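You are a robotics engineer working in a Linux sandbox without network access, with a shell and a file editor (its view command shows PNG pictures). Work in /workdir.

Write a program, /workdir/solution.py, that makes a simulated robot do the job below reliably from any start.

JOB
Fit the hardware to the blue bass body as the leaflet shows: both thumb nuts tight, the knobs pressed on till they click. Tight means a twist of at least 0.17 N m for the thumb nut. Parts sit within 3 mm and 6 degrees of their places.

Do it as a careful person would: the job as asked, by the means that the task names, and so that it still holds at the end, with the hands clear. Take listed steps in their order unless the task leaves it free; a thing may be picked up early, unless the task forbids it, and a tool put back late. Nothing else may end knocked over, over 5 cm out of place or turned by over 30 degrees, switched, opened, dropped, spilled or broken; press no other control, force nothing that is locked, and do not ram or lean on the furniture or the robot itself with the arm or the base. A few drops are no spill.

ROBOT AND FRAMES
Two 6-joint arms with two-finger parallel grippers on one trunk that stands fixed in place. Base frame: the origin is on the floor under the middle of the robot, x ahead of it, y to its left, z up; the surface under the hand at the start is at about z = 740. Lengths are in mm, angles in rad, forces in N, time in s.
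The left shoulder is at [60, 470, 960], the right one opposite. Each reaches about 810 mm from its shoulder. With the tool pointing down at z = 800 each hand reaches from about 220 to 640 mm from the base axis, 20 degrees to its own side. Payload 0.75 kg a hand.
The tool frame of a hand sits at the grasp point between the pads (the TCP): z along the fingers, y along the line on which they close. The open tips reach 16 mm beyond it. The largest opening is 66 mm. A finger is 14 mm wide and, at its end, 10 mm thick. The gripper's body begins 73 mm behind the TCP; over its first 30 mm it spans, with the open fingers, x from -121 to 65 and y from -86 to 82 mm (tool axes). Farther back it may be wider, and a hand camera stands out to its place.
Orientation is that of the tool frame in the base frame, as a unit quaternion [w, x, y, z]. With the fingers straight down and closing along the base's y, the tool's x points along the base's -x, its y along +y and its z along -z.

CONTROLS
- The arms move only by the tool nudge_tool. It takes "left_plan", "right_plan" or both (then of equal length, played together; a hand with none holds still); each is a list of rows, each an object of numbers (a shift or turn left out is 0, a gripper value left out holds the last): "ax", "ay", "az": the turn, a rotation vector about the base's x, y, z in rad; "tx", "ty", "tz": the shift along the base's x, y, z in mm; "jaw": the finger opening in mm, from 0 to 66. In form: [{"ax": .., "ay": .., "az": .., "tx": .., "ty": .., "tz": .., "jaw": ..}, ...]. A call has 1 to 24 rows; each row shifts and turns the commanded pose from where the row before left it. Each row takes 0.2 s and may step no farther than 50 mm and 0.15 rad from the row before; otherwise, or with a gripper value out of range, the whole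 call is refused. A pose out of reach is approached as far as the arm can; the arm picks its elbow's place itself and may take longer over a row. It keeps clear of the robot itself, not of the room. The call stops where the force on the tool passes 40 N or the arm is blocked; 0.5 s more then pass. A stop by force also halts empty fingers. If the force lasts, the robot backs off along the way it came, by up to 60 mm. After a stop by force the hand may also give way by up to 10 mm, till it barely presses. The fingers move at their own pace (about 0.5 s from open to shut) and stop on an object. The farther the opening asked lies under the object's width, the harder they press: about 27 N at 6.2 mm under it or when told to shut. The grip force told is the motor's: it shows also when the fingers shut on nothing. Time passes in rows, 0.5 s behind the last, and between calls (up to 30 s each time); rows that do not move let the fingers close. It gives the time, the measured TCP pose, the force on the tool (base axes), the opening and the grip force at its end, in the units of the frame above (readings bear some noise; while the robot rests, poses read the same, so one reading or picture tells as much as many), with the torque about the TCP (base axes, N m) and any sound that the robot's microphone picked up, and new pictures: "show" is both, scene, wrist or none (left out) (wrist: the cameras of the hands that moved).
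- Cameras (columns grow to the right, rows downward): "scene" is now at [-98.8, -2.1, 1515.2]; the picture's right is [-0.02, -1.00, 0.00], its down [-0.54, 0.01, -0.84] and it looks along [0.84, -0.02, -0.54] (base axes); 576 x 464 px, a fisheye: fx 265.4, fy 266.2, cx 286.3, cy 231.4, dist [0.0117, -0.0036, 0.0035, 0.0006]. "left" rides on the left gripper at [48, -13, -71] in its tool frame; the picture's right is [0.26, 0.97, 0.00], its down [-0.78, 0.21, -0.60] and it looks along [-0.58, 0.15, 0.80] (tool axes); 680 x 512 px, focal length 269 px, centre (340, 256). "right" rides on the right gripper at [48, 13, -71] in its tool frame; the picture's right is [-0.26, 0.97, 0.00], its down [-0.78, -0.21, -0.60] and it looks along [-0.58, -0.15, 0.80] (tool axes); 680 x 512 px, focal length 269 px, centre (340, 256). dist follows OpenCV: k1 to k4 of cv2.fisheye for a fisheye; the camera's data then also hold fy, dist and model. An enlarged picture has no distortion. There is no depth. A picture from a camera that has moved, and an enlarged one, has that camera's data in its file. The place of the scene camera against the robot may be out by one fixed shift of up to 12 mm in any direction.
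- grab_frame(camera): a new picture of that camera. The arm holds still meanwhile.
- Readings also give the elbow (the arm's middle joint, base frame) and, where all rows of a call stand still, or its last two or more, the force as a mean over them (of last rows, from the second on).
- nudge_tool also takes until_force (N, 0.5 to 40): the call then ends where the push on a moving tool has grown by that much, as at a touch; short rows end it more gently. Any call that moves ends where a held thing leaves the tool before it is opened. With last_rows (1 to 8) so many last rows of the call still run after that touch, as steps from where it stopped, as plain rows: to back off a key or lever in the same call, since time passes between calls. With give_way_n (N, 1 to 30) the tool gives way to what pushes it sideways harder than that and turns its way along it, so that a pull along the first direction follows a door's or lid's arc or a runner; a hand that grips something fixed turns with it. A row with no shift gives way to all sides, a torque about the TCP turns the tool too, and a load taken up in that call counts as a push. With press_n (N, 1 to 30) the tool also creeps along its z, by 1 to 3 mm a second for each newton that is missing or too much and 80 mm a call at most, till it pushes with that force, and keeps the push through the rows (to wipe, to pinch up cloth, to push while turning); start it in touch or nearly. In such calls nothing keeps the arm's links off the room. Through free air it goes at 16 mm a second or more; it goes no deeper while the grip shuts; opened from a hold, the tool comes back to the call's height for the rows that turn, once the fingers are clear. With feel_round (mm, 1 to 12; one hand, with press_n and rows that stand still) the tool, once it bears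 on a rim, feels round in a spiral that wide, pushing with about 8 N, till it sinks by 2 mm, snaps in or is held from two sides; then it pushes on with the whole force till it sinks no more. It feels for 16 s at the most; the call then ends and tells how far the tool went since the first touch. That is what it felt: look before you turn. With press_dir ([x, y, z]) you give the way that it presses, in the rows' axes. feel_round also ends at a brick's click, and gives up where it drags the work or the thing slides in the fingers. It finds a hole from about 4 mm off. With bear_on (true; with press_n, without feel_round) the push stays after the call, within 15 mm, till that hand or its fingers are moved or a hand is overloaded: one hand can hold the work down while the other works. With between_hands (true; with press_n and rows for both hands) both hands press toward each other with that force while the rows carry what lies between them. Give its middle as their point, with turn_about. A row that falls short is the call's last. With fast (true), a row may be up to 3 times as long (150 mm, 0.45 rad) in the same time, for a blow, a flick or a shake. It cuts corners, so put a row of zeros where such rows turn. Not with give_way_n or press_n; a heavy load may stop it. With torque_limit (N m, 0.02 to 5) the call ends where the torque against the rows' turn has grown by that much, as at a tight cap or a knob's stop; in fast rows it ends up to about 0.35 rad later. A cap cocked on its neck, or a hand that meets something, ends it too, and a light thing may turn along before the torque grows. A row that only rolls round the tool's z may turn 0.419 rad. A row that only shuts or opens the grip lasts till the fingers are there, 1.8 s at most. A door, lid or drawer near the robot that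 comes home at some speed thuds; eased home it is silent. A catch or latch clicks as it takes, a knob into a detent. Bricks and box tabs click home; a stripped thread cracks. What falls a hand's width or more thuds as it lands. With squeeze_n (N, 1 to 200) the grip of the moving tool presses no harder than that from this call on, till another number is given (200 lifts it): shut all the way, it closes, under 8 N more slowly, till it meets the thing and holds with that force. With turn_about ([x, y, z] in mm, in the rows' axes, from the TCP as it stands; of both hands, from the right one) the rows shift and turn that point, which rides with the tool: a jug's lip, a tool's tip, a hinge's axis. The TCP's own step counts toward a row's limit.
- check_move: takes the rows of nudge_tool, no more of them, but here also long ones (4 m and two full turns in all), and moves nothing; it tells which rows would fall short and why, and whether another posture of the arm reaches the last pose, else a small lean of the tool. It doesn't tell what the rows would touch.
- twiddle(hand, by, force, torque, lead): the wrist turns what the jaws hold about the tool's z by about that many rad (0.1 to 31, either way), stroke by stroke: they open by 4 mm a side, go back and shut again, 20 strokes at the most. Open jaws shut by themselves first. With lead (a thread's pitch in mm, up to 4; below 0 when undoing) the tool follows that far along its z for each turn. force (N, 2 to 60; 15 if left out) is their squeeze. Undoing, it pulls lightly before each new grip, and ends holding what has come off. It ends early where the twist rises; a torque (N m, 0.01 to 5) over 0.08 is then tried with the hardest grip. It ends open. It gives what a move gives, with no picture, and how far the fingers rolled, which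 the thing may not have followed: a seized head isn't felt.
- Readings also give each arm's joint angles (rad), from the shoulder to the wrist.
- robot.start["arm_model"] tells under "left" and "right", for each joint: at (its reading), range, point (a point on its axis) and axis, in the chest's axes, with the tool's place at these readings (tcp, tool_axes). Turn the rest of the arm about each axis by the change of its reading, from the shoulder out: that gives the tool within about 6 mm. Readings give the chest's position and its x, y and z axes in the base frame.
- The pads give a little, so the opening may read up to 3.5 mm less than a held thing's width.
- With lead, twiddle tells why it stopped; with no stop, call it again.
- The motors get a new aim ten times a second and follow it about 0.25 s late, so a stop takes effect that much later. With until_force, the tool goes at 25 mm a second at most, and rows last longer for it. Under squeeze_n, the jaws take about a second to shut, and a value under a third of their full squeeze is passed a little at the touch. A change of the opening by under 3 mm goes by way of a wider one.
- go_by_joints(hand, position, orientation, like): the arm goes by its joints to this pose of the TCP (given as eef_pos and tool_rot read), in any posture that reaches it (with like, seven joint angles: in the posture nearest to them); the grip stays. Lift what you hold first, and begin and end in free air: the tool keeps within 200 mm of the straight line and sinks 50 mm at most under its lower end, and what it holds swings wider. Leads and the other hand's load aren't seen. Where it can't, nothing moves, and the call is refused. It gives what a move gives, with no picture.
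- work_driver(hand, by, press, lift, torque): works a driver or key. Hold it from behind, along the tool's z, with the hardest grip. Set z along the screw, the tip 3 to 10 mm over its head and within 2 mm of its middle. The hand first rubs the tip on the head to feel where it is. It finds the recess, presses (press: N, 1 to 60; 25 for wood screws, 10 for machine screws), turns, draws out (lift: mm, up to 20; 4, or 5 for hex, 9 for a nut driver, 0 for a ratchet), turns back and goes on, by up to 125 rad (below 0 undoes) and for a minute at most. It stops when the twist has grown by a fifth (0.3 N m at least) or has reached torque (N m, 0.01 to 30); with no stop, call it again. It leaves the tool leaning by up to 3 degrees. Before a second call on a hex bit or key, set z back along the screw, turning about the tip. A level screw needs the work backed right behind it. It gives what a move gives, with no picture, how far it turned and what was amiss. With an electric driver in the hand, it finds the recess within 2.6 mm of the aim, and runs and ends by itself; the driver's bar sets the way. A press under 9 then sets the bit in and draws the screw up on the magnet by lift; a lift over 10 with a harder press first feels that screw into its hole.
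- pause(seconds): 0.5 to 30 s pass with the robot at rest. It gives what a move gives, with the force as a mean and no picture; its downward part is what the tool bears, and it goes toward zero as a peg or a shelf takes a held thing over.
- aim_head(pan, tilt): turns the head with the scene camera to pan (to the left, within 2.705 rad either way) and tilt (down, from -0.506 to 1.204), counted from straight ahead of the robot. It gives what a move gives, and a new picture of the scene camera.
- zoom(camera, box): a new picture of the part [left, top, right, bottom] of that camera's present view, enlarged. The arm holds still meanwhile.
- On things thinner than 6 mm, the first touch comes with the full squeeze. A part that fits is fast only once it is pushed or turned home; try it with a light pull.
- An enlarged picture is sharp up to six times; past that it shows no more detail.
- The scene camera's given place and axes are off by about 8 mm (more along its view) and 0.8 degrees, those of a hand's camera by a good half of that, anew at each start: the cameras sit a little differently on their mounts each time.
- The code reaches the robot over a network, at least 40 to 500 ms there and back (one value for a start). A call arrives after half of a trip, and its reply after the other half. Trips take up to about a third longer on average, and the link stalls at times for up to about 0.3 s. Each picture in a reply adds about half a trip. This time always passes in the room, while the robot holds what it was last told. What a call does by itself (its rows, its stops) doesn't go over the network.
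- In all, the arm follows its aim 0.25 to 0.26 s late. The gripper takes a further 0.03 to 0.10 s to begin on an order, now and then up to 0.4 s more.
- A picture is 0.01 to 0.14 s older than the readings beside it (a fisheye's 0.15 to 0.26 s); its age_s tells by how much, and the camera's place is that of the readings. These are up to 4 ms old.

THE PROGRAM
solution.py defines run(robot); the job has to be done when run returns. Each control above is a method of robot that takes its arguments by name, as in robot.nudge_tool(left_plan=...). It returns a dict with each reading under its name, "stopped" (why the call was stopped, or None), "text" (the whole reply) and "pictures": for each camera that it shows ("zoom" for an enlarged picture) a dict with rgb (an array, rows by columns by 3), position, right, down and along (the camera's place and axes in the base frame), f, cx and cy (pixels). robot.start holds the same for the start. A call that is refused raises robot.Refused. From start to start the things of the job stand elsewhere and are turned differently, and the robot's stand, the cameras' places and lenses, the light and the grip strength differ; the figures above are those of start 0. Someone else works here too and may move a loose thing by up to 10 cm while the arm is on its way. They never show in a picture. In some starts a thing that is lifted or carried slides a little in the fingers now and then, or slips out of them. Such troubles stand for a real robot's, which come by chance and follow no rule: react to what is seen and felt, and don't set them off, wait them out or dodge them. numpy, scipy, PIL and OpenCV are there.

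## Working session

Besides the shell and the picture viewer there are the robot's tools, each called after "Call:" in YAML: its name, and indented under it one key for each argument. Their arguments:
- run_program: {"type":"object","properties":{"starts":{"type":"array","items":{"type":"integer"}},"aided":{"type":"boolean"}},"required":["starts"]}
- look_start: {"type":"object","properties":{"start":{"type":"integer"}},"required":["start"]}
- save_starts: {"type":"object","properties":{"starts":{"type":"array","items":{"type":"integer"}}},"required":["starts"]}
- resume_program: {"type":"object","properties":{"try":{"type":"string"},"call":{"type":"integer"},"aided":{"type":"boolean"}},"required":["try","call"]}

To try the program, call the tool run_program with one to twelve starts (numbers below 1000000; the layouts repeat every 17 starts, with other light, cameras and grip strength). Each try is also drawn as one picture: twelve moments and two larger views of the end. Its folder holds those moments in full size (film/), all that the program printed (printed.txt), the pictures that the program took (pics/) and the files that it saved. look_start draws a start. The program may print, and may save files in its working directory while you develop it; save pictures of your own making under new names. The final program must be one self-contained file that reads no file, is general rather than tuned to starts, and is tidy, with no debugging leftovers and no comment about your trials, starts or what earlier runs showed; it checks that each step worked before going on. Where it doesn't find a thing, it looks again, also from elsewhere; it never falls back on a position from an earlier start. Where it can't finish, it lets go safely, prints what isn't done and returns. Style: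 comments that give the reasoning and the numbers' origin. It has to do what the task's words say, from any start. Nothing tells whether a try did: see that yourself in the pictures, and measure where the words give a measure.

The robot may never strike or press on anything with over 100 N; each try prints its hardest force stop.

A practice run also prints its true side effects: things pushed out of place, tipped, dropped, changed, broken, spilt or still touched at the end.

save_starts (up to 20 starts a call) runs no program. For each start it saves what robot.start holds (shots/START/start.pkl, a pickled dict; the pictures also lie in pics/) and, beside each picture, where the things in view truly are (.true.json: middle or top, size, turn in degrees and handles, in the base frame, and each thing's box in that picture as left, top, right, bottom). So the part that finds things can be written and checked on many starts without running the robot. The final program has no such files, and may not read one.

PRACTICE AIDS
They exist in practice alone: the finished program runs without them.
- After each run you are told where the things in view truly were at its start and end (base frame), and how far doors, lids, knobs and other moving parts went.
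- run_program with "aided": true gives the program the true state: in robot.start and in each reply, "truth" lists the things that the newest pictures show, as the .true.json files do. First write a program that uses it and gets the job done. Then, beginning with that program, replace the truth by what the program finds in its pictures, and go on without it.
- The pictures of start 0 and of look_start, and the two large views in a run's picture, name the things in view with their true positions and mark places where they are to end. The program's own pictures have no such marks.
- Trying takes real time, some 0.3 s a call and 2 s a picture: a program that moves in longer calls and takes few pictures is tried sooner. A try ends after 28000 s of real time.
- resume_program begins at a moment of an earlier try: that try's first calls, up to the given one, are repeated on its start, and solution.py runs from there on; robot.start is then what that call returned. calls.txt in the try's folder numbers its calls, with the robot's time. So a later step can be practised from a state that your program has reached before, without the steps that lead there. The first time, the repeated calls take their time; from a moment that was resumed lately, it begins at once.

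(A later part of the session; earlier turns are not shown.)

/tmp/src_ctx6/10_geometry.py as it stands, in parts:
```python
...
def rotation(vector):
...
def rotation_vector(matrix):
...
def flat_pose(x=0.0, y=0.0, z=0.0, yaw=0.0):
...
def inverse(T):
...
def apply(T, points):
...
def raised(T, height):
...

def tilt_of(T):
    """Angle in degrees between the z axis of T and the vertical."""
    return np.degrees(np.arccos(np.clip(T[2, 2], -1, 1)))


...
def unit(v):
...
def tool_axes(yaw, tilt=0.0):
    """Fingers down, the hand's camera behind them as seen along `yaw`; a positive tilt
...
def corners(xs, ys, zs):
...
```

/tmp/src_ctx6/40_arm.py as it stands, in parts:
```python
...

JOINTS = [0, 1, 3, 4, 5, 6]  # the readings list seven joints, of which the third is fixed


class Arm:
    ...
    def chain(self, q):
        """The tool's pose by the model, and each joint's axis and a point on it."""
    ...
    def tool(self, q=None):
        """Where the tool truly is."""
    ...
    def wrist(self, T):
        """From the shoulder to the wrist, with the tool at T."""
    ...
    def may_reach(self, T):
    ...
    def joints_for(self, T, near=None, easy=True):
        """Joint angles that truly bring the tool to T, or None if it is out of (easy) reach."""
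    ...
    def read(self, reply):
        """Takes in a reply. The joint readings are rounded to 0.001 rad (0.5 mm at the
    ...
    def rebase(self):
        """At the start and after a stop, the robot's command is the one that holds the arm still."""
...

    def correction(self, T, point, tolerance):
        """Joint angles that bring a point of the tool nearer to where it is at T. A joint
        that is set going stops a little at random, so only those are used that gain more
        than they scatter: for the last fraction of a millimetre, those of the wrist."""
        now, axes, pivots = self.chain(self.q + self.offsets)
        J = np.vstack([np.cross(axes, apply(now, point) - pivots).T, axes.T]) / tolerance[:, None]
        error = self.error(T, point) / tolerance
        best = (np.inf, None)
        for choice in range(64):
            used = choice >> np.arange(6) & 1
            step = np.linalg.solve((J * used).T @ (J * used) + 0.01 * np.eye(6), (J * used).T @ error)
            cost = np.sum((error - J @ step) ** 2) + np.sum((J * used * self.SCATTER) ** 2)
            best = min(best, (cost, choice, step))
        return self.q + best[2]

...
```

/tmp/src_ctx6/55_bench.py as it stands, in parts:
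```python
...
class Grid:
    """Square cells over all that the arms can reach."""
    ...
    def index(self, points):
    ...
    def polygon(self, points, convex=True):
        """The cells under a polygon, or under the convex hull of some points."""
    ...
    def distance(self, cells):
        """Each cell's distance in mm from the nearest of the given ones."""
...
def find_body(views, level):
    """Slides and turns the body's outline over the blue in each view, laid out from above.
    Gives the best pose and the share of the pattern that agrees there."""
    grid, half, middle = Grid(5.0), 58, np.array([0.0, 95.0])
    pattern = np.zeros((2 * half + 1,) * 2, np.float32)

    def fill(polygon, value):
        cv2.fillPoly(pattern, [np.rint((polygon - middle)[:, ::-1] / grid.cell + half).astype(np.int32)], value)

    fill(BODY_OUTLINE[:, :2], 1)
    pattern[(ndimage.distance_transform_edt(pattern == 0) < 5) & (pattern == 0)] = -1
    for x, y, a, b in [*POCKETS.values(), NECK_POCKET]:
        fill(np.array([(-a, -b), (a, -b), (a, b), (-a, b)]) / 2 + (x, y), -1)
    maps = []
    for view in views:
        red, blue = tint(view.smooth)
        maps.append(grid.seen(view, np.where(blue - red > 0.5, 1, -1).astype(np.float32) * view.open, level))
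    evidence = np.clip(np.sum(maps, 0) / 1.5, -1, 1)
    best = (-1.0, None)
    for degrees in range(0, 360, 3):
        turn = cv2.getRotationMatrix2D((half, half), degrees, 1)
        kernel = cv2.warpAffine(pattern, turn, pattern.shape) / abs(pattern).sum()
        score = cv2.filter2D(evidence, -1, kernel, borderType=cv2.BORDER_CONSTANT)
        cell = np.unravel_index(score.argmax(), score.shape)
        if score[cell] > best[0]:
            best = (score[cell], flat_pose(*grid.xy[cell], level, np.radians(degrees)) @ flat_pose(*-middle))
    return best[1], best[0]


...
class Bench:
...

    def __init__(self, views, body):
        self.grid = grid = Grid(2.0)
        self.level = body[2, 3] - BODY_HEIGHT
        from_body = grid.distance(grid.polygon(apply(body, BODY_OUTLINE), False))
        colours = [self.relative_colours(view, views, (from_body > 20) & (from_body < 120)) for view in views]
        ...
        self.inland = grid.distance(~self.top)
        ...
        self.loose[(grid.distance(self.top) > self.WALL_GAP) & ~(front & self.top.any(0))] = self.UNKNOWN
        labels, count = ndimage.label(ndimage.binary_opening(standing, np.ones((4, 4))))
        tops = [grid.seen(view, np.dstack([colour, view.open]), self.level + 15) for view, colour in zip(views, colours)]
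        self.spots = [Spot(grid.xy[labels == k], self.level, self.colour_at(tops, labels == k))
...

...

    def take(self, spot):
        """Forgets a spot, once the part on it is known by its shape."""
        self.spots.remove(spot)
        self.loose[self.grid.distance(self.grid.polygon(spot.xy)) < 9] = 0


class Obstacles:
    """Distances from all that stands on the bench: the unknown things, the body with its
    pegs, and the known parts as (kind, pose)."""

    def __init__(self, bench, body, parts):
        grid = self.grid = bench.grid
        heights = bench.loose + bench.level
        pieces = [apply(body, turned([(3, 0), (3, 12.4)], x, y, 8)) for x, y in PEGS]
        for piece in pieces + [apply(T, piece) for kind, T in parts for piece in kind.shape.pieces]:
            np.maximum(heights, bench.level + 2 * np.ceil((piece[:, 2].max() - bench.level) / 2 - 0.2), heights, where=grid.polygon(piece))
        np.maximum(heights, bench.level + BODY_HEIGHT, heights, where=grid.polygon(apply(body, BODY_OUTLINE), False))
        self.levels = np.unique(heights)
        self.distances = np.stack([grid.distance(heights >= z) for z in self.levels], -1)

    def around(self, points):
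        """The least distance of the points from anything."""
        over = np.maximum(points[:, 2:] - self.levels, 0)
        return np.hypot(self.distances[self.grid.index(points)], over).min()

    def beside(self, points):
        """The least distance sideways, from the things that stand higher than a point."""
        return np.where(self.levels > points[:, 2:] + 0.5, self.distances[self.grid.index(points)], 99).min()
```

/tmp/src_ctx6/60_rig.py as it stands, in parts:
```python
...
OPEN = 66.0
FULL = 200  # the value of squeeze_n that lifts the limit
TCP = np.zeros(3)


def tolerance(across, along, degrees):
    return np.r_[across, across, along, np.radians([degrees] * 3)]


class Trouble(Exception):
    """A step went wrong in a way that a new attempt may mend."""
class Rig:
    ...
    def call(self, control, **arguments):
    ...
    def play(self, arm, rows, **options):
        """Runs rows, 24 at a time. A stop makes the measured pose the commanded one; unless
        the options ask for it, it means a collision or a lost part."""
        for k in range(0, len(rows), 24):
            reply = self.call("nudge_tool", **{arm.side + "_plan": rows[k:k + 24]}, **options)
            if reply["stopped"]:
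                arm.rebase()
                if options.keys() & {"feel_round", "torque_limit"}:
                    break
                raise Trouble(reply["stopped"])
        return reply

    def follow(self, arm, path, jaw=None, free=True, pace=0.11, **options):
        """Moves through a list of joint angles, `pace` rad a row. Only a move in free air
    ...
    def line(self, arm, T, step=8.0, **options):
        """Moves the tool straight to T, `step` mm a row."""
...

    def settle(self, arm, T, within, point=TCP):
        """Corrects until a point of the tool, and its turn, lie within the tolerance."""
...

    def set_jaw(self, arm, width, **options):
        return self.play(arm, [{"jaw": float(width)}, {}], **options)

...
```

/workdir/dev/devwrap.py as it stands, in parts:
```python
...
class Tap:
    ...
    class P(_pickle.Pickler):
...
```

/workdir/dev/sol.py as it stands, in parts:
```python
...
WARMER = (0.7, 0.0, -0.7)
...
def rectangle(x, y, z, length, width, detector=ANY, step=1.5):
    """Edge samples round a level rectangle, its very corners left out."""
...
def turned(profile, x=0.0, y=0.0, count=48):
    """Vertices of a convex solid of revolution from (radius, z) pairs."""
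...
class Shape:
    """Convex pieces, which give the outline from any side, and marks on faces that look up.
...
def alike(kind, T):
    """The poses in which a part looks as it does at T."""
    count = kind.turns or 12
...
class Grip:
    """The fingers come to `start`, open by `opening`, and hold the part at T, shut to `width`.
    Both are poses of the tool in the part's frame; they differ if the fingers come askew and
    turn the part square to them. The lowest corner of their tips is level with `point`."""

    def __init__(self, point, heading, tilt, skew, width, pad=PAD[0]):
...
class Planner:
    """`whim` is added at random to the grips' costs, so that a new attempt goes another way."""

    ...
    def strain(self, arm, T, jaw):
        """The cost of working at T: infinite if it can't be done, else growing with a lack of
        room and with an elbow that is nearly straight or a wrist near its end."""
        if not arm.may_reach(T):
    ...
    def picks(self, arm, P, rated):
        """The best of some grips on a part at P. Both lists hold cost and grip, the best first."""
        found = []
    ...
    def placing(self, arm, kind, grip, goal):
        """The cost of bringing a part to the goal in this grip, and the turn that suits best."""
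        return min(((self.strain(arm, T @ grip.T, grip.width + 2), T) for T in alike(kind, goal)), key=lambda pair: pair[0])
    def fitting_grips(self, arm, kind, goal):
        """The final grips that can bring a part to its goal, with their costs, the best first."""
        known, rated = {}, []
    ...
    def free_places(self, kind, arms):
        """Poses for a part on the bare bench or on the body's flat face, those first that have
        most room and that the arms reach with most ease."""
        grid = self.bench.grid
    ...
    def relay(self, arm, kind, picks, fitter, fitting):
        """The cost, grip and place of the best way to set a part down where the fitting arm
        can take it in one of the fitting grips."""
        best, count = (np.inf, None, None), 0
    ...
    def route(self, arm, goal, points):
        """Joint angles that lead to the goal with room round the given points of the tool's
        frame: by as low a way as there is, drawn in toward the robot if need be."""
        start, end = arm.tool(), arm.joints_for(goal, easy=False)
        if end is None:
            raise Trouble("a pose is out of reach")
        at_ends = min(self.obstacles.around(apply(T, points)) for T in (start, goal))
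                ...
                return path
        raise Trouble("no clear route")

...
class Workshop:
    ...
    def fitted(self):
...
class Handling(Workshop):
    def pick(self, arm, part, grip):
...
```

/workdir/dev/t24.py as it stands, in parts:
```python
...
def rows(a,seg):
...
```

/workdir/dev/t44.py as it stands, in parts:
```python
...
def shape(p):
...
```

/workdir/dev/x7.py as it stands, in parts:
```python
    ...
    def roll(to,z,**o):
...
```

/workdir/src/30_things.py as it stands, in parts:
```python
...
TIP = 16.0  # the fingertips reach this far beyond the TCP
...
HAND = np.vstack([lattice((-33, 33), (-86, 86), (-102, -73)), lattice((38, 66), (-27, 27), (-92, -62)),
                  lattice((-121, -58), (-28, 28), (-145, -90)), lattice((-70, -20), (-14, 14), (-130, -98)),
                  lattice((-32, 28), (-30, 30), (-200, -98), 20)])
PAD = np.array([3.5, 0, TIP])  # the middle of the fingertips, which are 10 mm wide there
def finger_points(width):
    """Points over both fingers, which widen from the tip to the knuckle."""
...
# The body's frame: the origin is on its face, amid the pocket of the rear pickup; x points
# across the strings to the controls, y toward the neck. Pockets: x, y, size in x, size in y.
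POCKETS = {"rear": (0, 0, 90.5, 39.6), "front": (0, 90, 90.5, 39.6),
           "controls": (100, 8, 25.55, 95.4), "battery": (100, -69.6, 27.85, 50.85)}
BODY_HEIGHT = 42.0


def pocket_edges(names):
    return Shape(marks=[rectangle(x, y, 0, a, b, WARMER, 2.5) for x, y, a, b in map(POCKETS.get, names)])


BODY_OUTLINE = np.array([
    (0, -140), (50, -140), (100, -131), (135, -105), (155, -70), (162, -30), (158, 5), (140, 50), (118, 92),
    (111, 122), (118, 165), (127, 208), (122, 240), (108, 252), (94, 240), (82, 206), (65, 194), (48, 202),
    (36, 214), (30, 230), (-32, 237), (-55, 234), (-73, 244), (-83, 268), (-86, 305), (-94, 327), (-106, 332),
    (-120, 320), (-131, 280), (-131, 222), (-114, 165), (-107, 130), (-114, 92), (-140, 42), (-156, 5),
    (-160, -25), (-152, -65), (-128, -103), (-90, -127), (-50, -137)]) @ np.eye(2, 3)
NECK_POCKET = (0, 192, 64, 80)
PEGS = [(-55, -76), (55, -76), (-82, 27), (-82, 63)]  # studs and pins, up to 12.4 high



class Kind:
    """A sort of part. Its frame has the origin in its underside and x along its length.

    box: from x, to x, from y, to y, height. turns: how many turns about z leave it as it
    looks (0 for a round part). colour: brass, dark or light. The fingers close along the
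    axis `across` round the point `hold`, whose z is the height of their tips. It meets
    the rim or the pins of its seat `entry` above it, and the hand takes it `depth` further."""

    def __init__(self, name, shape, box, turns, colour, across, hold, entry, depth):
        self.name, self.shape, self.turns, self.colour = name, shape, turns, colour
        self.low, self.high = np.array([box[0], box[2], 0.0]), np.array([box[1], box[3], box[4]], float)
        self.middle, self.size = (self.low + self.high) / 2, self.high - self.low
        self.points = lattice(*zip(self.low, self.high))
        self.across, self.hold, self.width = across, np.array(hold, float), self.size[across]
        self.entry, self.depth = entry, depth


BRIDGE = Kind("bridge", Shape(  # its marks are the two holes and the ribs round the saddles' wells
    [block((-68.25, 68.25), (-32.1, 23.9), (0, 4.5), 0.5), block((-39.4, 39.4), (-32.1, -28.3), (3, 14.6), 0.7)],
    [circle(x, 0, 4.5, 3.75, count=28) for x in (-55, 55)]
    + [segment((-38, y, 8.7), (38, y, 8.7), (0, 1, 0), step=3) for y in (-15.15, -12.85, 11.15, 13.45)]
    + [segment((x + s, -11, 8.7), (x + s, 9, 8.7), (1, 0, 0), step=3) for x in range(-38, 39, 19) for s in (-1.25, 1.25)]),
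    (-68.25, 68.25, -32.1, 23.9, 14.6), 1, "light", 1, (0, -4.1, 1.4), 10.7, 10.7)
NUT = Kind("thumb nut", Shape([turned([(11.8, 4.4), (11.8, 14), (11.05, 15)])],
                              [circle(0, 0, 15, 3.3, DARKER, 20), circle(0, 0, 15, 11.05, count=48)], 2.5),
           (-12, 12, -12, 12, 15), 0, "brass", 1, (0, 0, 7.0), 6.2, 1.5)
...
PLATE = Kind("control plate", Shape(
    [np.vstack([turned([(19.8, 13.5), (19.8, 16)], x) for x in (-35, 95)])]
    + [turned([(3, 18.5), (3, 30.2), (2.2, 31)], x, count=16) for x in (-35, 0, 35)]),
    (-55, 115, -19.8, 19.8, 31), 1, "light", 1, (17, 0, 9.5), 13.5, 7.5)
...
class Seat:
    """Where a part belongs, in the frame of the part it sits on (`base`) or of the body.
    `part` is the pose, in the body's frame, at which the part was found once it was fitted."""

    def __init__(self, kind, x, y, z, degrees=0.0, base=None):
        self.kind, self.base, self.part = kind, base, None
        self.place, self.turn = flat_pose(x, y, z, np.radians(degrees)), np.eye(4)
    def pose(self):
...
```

View /workdir/pics/m.png

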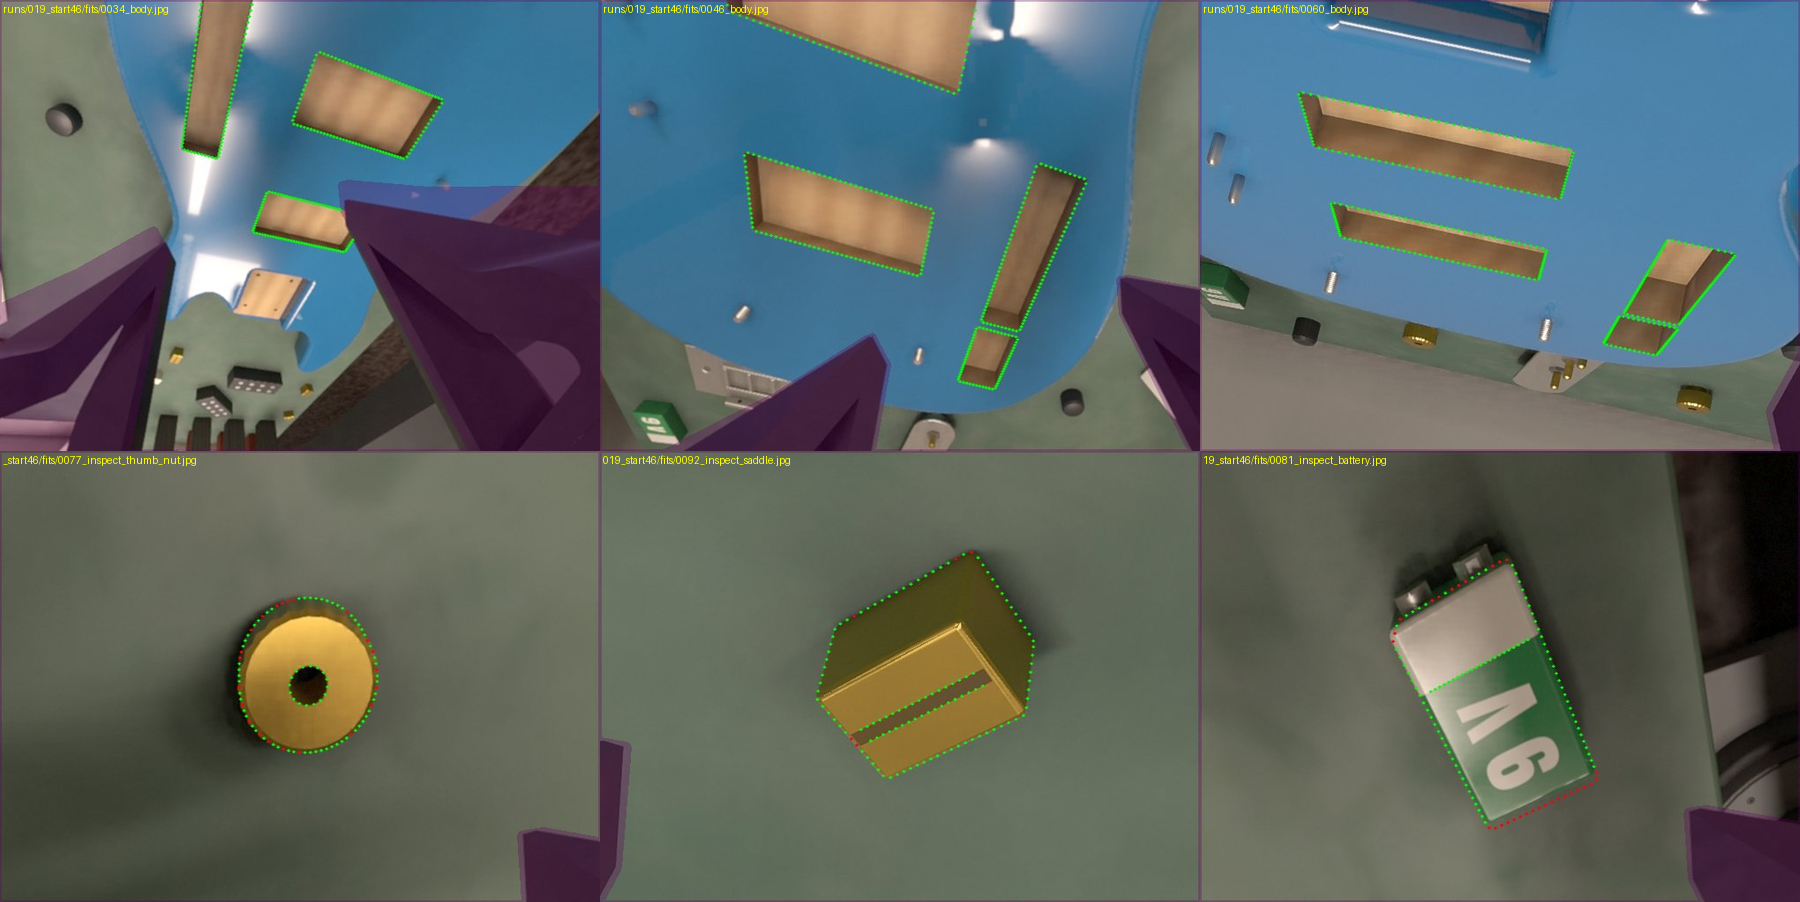

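```bash
cd /workdir && python3 - <<'E'
def sub(f,a,b):
    s=open(f).read(); assert s.count(a)==1,(f,a,s.count(a)); open(f,'w').write(s.replace(a,b))
# ---- geometry
f='src/10_geometry.py'
sub(f,'''def tilt_of(T):''','''def turn_about(point, vector):
    return pose(point, rotation(vector)) @ pose(-np.asarray(point))


def tilt_of(T):''')
# ---- things
f='src/30_things.py'
sub(f,'''# across the strings to the controls, y toward the neck. Pockets: x, y, size in x, size in y.
POCKETS = {"rear": (0, 0, 90.5, 39.6), "front": (0, 90, 90.5, 39.6),
           "controls": (100, 8, 25.55, 95.4), "battery": (100, -69.6, 27.85, 50.85)}
BODY_HEIGHT = 42.0


def pocket_edges(names):
    return Shape(marks=[rectangle(x, y, 0, a, b, WARMER, 2.5) for x, y, a, b in map(POCKETS.get, names)])


''','''# across the strings to the controls, y toward the neck. The pockets are those of the two
# pickups, the controls and the battery: x, y, size in x, size in y, depth.
POCKETS = [(0, 0, 90.5, 39.6, 12.3), (0, 90, 90.5, 39.6, 12.3),
           (100, 8, 25.55, 95.4, 19.2), (100, -69.6, 27.85, 50.85, 19.2)]
NECK_POCKET = (0, 192, 64, 80, 16)
BODY_HEIGHT = 42.0
''')
sub(f,'''NECK_POCKET = (0, 192, 64, 80)
PEGS = [(-55, -76), (55, -76), (-82, 27), (-82, 63)]  # studs and pins, up to 12.4 high


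''','''PEGS = [(-55, -76), (55, -76), (-82, 27), (-82, 63)]  # studs and pins, up to 12.4 high


def pocket_edges(pocket):
    x, y, a, b, _ = pocket
    return rectangle(x, y, 0, a, b, WARMER, 2.5)


def pocket_corners(pocket, margin=0.0):
    x, y, a, b, _ = pocket
    return (x, y, 0) + np.array([(-1, -1, 0), (1, -1, 0), (1, 1, 0), (-1, 1, 0)]) * (a / 2 + margin, b / 2 + margin, 0)


# The ways a part can lie: upright, on either side, on either end, on its top.
LIES = [pose(axes=rotation(np.radians(turn)))
        for turn in ((0, 0, 0), (90, 0, 0), (-90, 0, 0), (0, 90, 0), (0, -90, 0), (180, 0, 0))]


def lie_of(T):
    return int(np.argmax([(T @ inverse(lie))[2, 2] for lie in LIES]))

''')
sub(f,'''        self.entry, self.depth = entry, depth
''','''        self.entry, self.depth = entry, depth

    def resting(self, turn):
        """The part turned so, with its middle over the origin and its lowest point at z = 0."""
        x, y, _ = apply(turn, self.middle)
        return flat_pose(-x, -y, -apply(turn, self.points)[:, 2].min()) @ turn
''')
sub(f,'''    `part` is the pose, in the body's frame, at which the part was found once it was fitted."""

    def __init__(self, kind, x, y, z, degrees=0.0, base=None):
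        self.kind, self.base, self.part = kind, base, None''','''    `part` is the pose, in the body's frame, at which the part was found once it was fitted;
    `filled` tells that a part was let go there, `fast` that it was tightened or clicked on."""

    def __init__(self, kind, x, y, z, degrees=0.0, base=None):
        self.kind, self.base, self.part = kind, base, None
        self.filled = self.fast = False''')
# ---- arm
f='src/40_arm.py'
sub(f,'''    def correction(self, T, point, tolerance):
        """Joint angles that bring a point of the tool nearer to where it is at T. A joint
        that is set going stops a little at random, so only those are used that gain more
        than they scatter: for the last fraction of a millimetre, those of the wrist."""
        now, axes, pivots = self.chain(self.q + self.offsets)
        J = np.vstack([np.cross(axes, apply(now, point) - pivots).T, axes.T]) / tolerance[:, None]
        error = self.error(T, point) / tolerance
''','''    def leverage(self, point):
        """How a point of the tool shifts, and the tool turns, with each joint."""
        now, axes, pivots = self.chain(self.q + self.offsets)
        return np.vstack([np.cross(axes, apply(now, point) - pivots).T, axes.T])

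    def swung(self, rise, point=TCP):
        """Joint angles at which the shoulder alone has raised a point of the tool by so much."""
        return self.q + np.eye(6)[1] * rise / self.leverage(point)[2, 1]

    def correction(self, T, point, scale):
        """Joint angles that bring a point of the tool nearer to where it is at T. A joint
        that is set going stops a little at random, so only those are used that gain more
        than they scatter: for the last fraction of a millimetre, those of the wrist."""
        J, error = scale @ self.leverage(point), scale @ self.error(T, point)
''')
sub(f,'''of which the third is fixed
''','''of which the third is fixed
TCP = np.zeros(3)
''')
# ---- bench
f='src/55_bench.py'
sub(f,'''    for x, y, a, b in [*POCKETS.values(), NECK_POCKET]:
        fill(np.array([(-a, -b), (a, -b), (a, b), (-a, b)]) / 2 + (x, y), -1)
''','''    for pocket in POCKETS + [NECK_POCKET]:
        fill(pocket_corners(pocket)[:, :2], -1)
''')
sub(f,'''    def __init__(self, views, body):
        self.grid = grid = Grid(2.0)''','''    def __init__(self, views, body, known):
        self.grid = grid = Grid(2.0)''')
sub(f,'''        labels, count = ndimage.label(ndimage.binary_opening(standing, np.ones((4, 4))))
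''','''        for points in known:
            near = grid.distance(grid.polygon(points)) < 8
            self.loose[near], standing[near] = 0, False
        labels, count = ndimage.label(ndimage.binary_opening(standing, np.ones((4, 4))))
''')
sub(f,'''    def take(self, spot):
        """Forgets a spot, once the part on it is known by its shape."""
        self.spots.remove(spot)
        self.loose[self.grid.distance(self.grid.polygon(spot.xy)) < 9] = 0
''','''    def take(self, points):
        """Forgets the spot of a part that is now known by its shape, with what it hid."""
        from_part = self.grid.distance(self.grid.polygon(points))
        for spot in [spot for spot in self.spots if from_part[self.grid.index(spot.xy)].min() == 0]:
            self.spots.remove(spot)
            self.loose[(self.grid.distance(self.grid.polygon(spot.xy)) < 9) & (from_part < 45)] = 0
''')
s=open(f).read(); i=s.index('class Obstacles:')
s=s[:i]+'''class Obstacles:
    """Heights of, and distances from, all that stands about: the unknown things, the body
    with its pockets and pegs, the known parts as (kind, pose), and the robot itself."""

    def __init__(self, bench, body, parts):
        grid = self.grid = bench.grid
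        heights = self.heights = bench.loose + bench.level

        def build(cells, top):
            heights[cells] = np.maximum(heights[cells], top)

        build(grid.polygon(apply(body, BODY_OUTLINE), False), body[2, 3])
        for pocket in POCKETS + [NECK_POCKET]:
            heights[grid.polygon(apply(body, pocket_corners(pocket, -2)))] = body[2, 3] - pocket[4]
        pieces = [apply(body, turned([(3, 0), (3, 12.4)], x, y, 8)) for x, y in PEGS]
        for piece in pieces + [apply(T, piece) for kind, T in parts for piece in kind.shape.pieces]:
            build(grid.polygon(piece), bench.level + 2 * np.ceil((piece[:, 2].max() - bench.level) / 2 - 0.2))
        # The robot refuses poses at its platform and round its shoulders (found with check_move).
        build(grid.xy[..., 0] < 195, 850)
        build(np.hypot(grid.xy[..., 0] - 60, abs(grid.xy[..., 1]) - 470) < 115, 1060)
        self.levels = np.unique(heights)
        self.distances = np.stack([grid.distance(heights >= z) for z in self.levels], -1)

    def around(self, points):
        """The least distance of the points from anything."""
        over = np.maximum(points[:, 2:] - self.levels, 0)
        return np.hypot(self.distances[self.grid.index(points)], over).min()

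    def beside(self, points):
        """The least distance sideways, from the things that stand higher than a point."""
        return np.where(self.levels > points[:, 2:] + 0.5, self.distances[self.grid.index(points)], 99).min()

    def floor(self, points):
        """The height at which something over these points would lie, as a rule."""
        return np.percentile(self.heights[self.grid.index(points)], 70)
'''
open(f,'w').write(s)
# ---- rig
f='src/60_rig.py'
sub(f,'''TCP = np.zeros(3)


def tolerance(across, along, degrees):
    return np.r_[across, across, along, np.radians([degrees] * 3)]
''','''

def tolerance(across, upright, tilt, turn):
    """The matrix that scales a pose's error to 1 at these limits (mm and degrees)."""
    return np.diag(1 / np.r_[across, across, upright, np.radians([tilt, tilt, turn])])
''')
sub(f,'''        """Runs rows, 24 at a time. A stop makes the measured pose the commanded one; unless
        the options ask for it, it means a collision or a lost part."""
        for k in range(0, len(rows), 24):
            reply = self.call("nudge_tool", **{arm.side + "_plan": rows[k:k + 24]}, **options)
            if reply["stopped"]:
                arm.rebase()
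                if options.keys() & {"feel_round", "torque_limit"}:
                    break
                raise Trouble(reply["stopped"])
        return reply
''','''        """Runs rows, 24 at a time. A stop makes the measured pose the commanded one; it means
        a collision or a lost part."""
        for k in range(0, len(rows), 24):
            reply = self.call("nudge_tool", **{arm.side + "_plan": rows[k:k + 24]}, **options)
            if reply["stopped"] or "out of reach" in reply["text"]:
                arm.rebase()
                raise Trouble(reply["stopped"] or "a pose is out of reach")
        return reply
''')
s=open(f).read(); i=s.index('    def settle('); j=s.index('    def set_jaw(')
s=s[:i]+'''    def approach(self, arm, T, scale, point=TCP, **options):
        """Moves straight to T, and corrects until a point of the tool, and its turn, lie within
        the tolerance. A lag that grows past what friction explains means something in the way."""
        bias = arm.bias
        self.line(arm, T, **options)
        for _ in range(10):
            if np.linalg.norm((arm.bias - bias)[:3]) > 9:
                arm.bias = bias
                self.relax(arm)
                break
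            if abs(scale @ arm.error(T, point)).max() < 1:
                break
            self.follow(arm, [arm.correction(T, point, scale)])
        if abs(scale @ arm.error(T, point)).max() > 2.5:
            raise Trouble("something is in the hand's way")

    def relax(self, arm):
        """Takes the push out of the arm, so that it doesn't spring when the fingers open."""
        self.follow(arm, [arm.q], free=False)

    def lift(self, arm, height):
        """Raises the hand, by the shoulder alone if it can't go straight up."""
        top = raised(arm.tool(), height)
        try:
            self.line(arm, top, 6)
        except Trouble:
            self.follow(arm, [arm.swung(top[2, 3] - arm.tool()[2, 3])], pace=0.02)

'''+s[j:]
open(f,'w').write(s)
E
cat > src/70_plan.py <<'E'


# ---------------------------------------------------------------------------
# Planning grips and routes
# ---------------------------------------------------------------------------

HOVER = 55.0  # from this high over a grip the camera sees the part clear of the fingers
RANDOM = np.random.default_rng(0)
GAZE = unit(np.array([-0.26, 0, 1]))  # the middle of what the open fingers leave in sight (tool axes)
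TILTS = np.radians([0, 10, -10, 20, -20, 24, -24, 27, -27, 30, -30, 33, -35, 36, 40])


def alike(kind, T):
    """The poses in which a part looks as it does at T."""
    count = kind.turns or 12
    return [T @ flat_pose(yaw=2 * np.pi * k / count) for k in range(count)]


class Grip:
    """The fingers come to `start`, open by `opening`, and hold the part at T, shut to `width`.
    Both are poses of the tool in the part's frame; they differ if the fingers come askew and
    turn the part square to them. The lowest corner of their tips is level with `point`.
    A part that lies at `lying` when it is taken is set down at `landing`."""

    def __init__(self, point, heading, tilt, skew, width, pad=PAD[0], lying=np.eye(4), landing=np.eye(4)):
        # The hold is 4 mm up the pads; leaning lowers a corner of their 10 mm wide tips.
        point = point + np.array([0, 0, 4 * np.cos(tilt) + 5 * abs(np.sin(tilt))])
        self.T, self.start = (inverse(lying) @ pose(point - axes @ (pad, 0, TIP - 4), axes)
                              for axes in (tool_axes(heading, tilt), tool_axes(heading + skew, tilt)))
        self.point, self.landing = apply(inverse(lying), point), landing
        self.width, self.tilt, self.skew = width, tilt, skew
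        self.span = (width + 14 * abs(np.sin(skew))) / np.cos(skew)
        self.opening = min(OPEN, self.span + 12)
        self.cost = 5 * abs(tilt) + 6 * abs(skew)


@functools.cache
def grips(kind, final):
    """The ways to hold an upright part. A final grip is the one that fits it, so it is nearly
    upright and leaves room for the seat's rim; for a nut it is on the axis of the wrist's roll."""
    rounds = np.radians(np.arange(0, 360, 15))
    if final and kind is NUT:
        return [Grip(kind.hold, heading, 0, 0, kind.width, pad=0.3) for heading in rounds]
    hold = kind.hold if final or kind is PLATE else np.minimum(kind.hold, (99, 99, 5.5))
    found = []
    for across in (0, 1) if kind.turns and not final else [kind.across]:
        width, length = kind.size[across], kind.size[1 - across]
        headings = np.pi / 2 * (1 - across) + np.array([0, np.pi]) if kind.turns else rounds
        # Beyond the diagonal, the fingers would turn the part the wrong way.
        skews = [s for s in np.radians([0, 15, -15, 30, -30, 45, -45]) if abs(s) < np.arctan2(length, width) - 0.15]
        shifts = [k * min(0.3 * length, 20) * np.eye(3)[1 - across] for k in (0, 1, -1)]
        if final or not kind.turns:
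            skews, shifts = [0], shifts[:1]
        if not final and kind not in (BRIDGE, PLATE):
            shifts += [shift + (0, 0, 2.5) for shift in shifts]
        for heading, tilt, skew, shift in itertools.product(headings, TILTS[:5] if final else TILTS, skews, shifts):
            grip = Grip(hold + shift, heading, tilt, skew, width)
            grip.cost += 2.5 * np.count_nonzero(shift)
            if grip.span < OPEN - 8:
                found.append(grip)
    return sorted(found, key=lambda grip: grip.cost)


@functools.cache
def righting_grips(kind, lie):
    """The ways to take a part that has fallen over, and to set it down turned so far toward
    upright that it topples the rest of the way. One on its top gets onto its side first."""
    lying, found = kind.resting(LIES[lie]), []
    size = np.ptp(apply(lying, kind.points), axis=0)
    pivots = [unit(rotation_vector(LIES[lie][:3, :3]))]
    if lie == len(LIES) - 1:
        pivots = [(1, 0, 0), (-1, 0, 0), (0, 1, 0), (0, -1, 0)]
    for pivot, degrees, quarter, tilt in itertools.product(pivots, (85, 72, 60), range(4), TILTS):
        landing = kind.resting(pose(axes=rotation(-np.radians(degrees) * np.array(pivot))) @ lying)
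        landing = flat_pose(*kind.middle[:2]) @ landing
        for height in (size[2] / 2 - 5, size[2] - 9):
            grip = Grip((0, 0, height), quarter * np.pi / 2, tilt, 0, size[1 - quarter % 2], lying=lying, landing=landing)
            grip.cost += (85 - degrees) / 8
            lowest = [apply(landing @ grip.T, points)[:, 2].min() for points in (HAND, finger_points(grip.opening))]
            if grip.span < OPEN - 4 and lowest[0] > 8 and lowest[1] > 0.5:
                found.append(grip)
    return sorted(found, key=lambda grip: grip.cost)


class Planner:
    """`whim` is added at random to the grips' costs, so that a new attempt goes another way."""

    def __init__(self, bench, body, obstacles, whim):
        self.bench, self.body, self.obstacles, self.whim = bench, body, obstacles, whim

    def strain(self, arm, T, jaw):
        """The cost of working at T: infinite if it can't be done, else growing with a lack of
        room and with an elbow that is nearly straight or a wrist near its end."""
        if not arm.may_reach(T):
            return np.inf
        hand = self.obstacles.around(apply(T, HAND))
        fingers = self.obstacles.beside(apply(T, finger_points(jaw)))
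        q = arm.joints_for(T) if hand > 3 and fingers > 1 else None
        if q is None or arm.joints_for(raised(T, HOVER), q) is None:
            return np.inf
        return max(0, 22 - hand) / 3 + max(0, 8 - fingers) / 1.5 + 5 * max(0, 0.9 - q[2]) + 2 * max(0, abs(q[5]) - 2.2)

    def picks(self, arm, P, rated):
        """The best of some grips on a part at P. Both lists hold cost and grip, the best first."""
        found = []
        for cost, grip in rated:
            if len(found) >= 16 and cost > found[0][0] + 3:
                break
            cost += self.strain(arm, P @ grip.start, grip.opening) + self.whim * RANDOM.random()
            if cost < np.inf:
                found = sorted(found + [(cost, grip)], key=lambda pick: pick[0])
        return found[:16]

    def placing(self, arm, kind, grip, goal):
        """The cost of bringing a part to the goal in this grip, and the turn that suits best."""
        options = [(self.strain(arm, T @ grip.landing @ grip.T, grip.width + 2), T) for T in alike(kind, goal)]
        return min(options, key=lambda option: option[0])

    def fitting_grips(self, arm, kind, goal):
        """The final grips that can bring a part to its goal, with their costs, the best first."""
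        known, rated = {}, []
        for grip in grips(kind, True):
            key = grip if kind.turns else grip.tilt
            if key not in known:
                known[key] = self.placing(arm, kind, grip, goal)[0]
            rated.append((grip.cost + known[key], grip))
        return sorted((pair for pair in rated if pair[0] < np.inf), key=lambda pair: pair[0])

    def free_places(self, kind, arms):
        """Poses for a part on the bare bench or on the body's flat face, those first that have
        most room and that the arms reach with most ease."""
        grid, obstacles = self.bench.grid, self.obstacles
        face = grid.distance(~grid.polygon(apply(self.body, BODY_OUTLINE), False)) > 14
        for pocket in POCKETS + [NECK_POCKET]:
            face &= ~grid.polygon(apply(self.body, pocket_corners(pocket, 6)))
        ease = np.max([abs(np.linalg.norm(grid.xy - arm.shoulder[:2], axis=2) - 400) for arm in arms], 0)
        spots = []
        for flat, z in ((self.bench.inland > 20, self.bench.level), (face, self.body[2, 3])):
            room = np.minimum(grid.distance(~flat) + 20, obstacles.distances[..., np.searchsorted(obstacles.levels, z + 1)])
            score = np.where(flat & (room > 20) & (ease < 250), ease - 2 * np.minimum(room, 60), np.inf)[::10, ::10]
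            spots += [(value, xy, z, flat) for value, xy in zip(score.ravel(), grid.xy[::10, ::10].reshape(-1, 2))
                      if value < np.inf]
        for _, xy, z, flat in sorted(spots, key=lambda spot: spot[0] + 10 * self.whim * RANDOM.random()):
            for degrees in range(0, 360 // kind.turns, 20) if kind.turns else [0]:
                T = flat_pose(*xy, z, np.radians(degrees)) @ kind.resting(np.eye(4))
                under = apply(T, kind.points[kind.points[:, 2] == 0])
                if flat[grid.index(under)].all() and obstacles.beside(under) > 14:
                    yield T

    def relay(self, arm, kind, picks, fitter, fitting):
        """The cost, grip and place of the best way to set a part down where the fitting arm
        can take it in one of the fitting grips."""
        best, count = (np.inf, None, None), 0
        for place in itertools.islice(self.free_places(kind, (arm, fitter)), 600 if picks else 0):
            onward = self.picks(fitter, place, fitting[:24])
            for cost, grip in picks if onward else ():
                if cost + onward[0][0] < best[0]:
                    placing, end = self.placing(arm, kind, grip, place)
                    best = min(best, (cost + placing + onward[0][0], grip, end), key=lambda option: option[0])
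            count += best[0] < np.inf
            if count > (40 if kind.turns else 3):
                break
        return best

    def viewpoints(self, arm, target, distance):
        """Poses of the tool from which its camera looks at the target: the steepest first, and
        from farther off where there is no room."""
        bearing = np.arctan2(*(target - arm.shoulder)[1::-1])
        points = np.vstack([HAND, finger_points(OPEN)])
        for stretch, tilt, turn in corners((1, 1.3, 1.7), (0, 20, -20, 35, 50), (0, 45, -45, 90, -90, 135, -135)):
            axes = tool_axes(bearing + np.radians(turn), np.radians(tilt))
            T = pose(target - axes @ (GAZE * distance * stretch + arm.mount[:3, 3]), axes)
            if self.obstacles.around(apply(T, points)) > 25 and arm.joints_for(T) is not None:
                yield T

    def route(self, arm, goal, points):
        """Joint angles that lead to the goal with room round the given points of the tool's
        frame: by as low a way as there is, drawn in toward the robot if need be."""
        end = arm.joints_for(goal, easy=False)
        if end is None:
            raise Trouble("a pose is out of reach")
        home = np.array([340.0, 0.6 * arm.shoulder[1]])
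        for room, inward, level in corners((20, 6), (0, 0.35, 0.8), (0, 70, 100, 130, 170, 220, 280, 340)):
            legs = []
            for T, q in ((arm.tool(), arm.q), (goal, end)):
                rise = max(0, self.bench.level + level - T[2, 3])
                ways = [raised(T, z) for z in np.linspace(0, rise, int(rise / 60) + 2)[1:]]
                ways += [flat_pose(*inward * (home - T[:2, 3])) @ ways[-1]] * int(inward > 0)
                legs.append([arm.joints_for(way, q, easy=False) for way in ways if not np.allclose(way, T, atol=2)])
            path = legs[0] + legs[1][::-1] + [end]
            if all(q is not None for q in path) and self.clear(arm, path, points, room):
                return path
        raise Trouble("no clear route")

    def clear(self, arm, path, points, room):
        """Whether a path keeps this room. Right over a cramped end, it need keep no more than is there."""
        ends = [apply(arm.tool(q), points) for q in (arm.q, path[-1])]
        gaps = [self.obstacles.around(end) - 3 for end in ends]
        for a, b in zip([arm.q] + path, path):
            for q in np.linspace(a, b, int((abs(b - a) / (1, 1, 1, 2, 2, 4)).max() / 0.025) + 2)[1:]:
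                now = apply(arm.tool(q), points)
                needed = min(gap + 0.2 * abs(now - end)[:, :2].max() for gap, end in zip(gaps, ends))
                if self.obstacles.around(now) < min(room, needed):
                    return False
        return True
E
```

```text
(no output)
```

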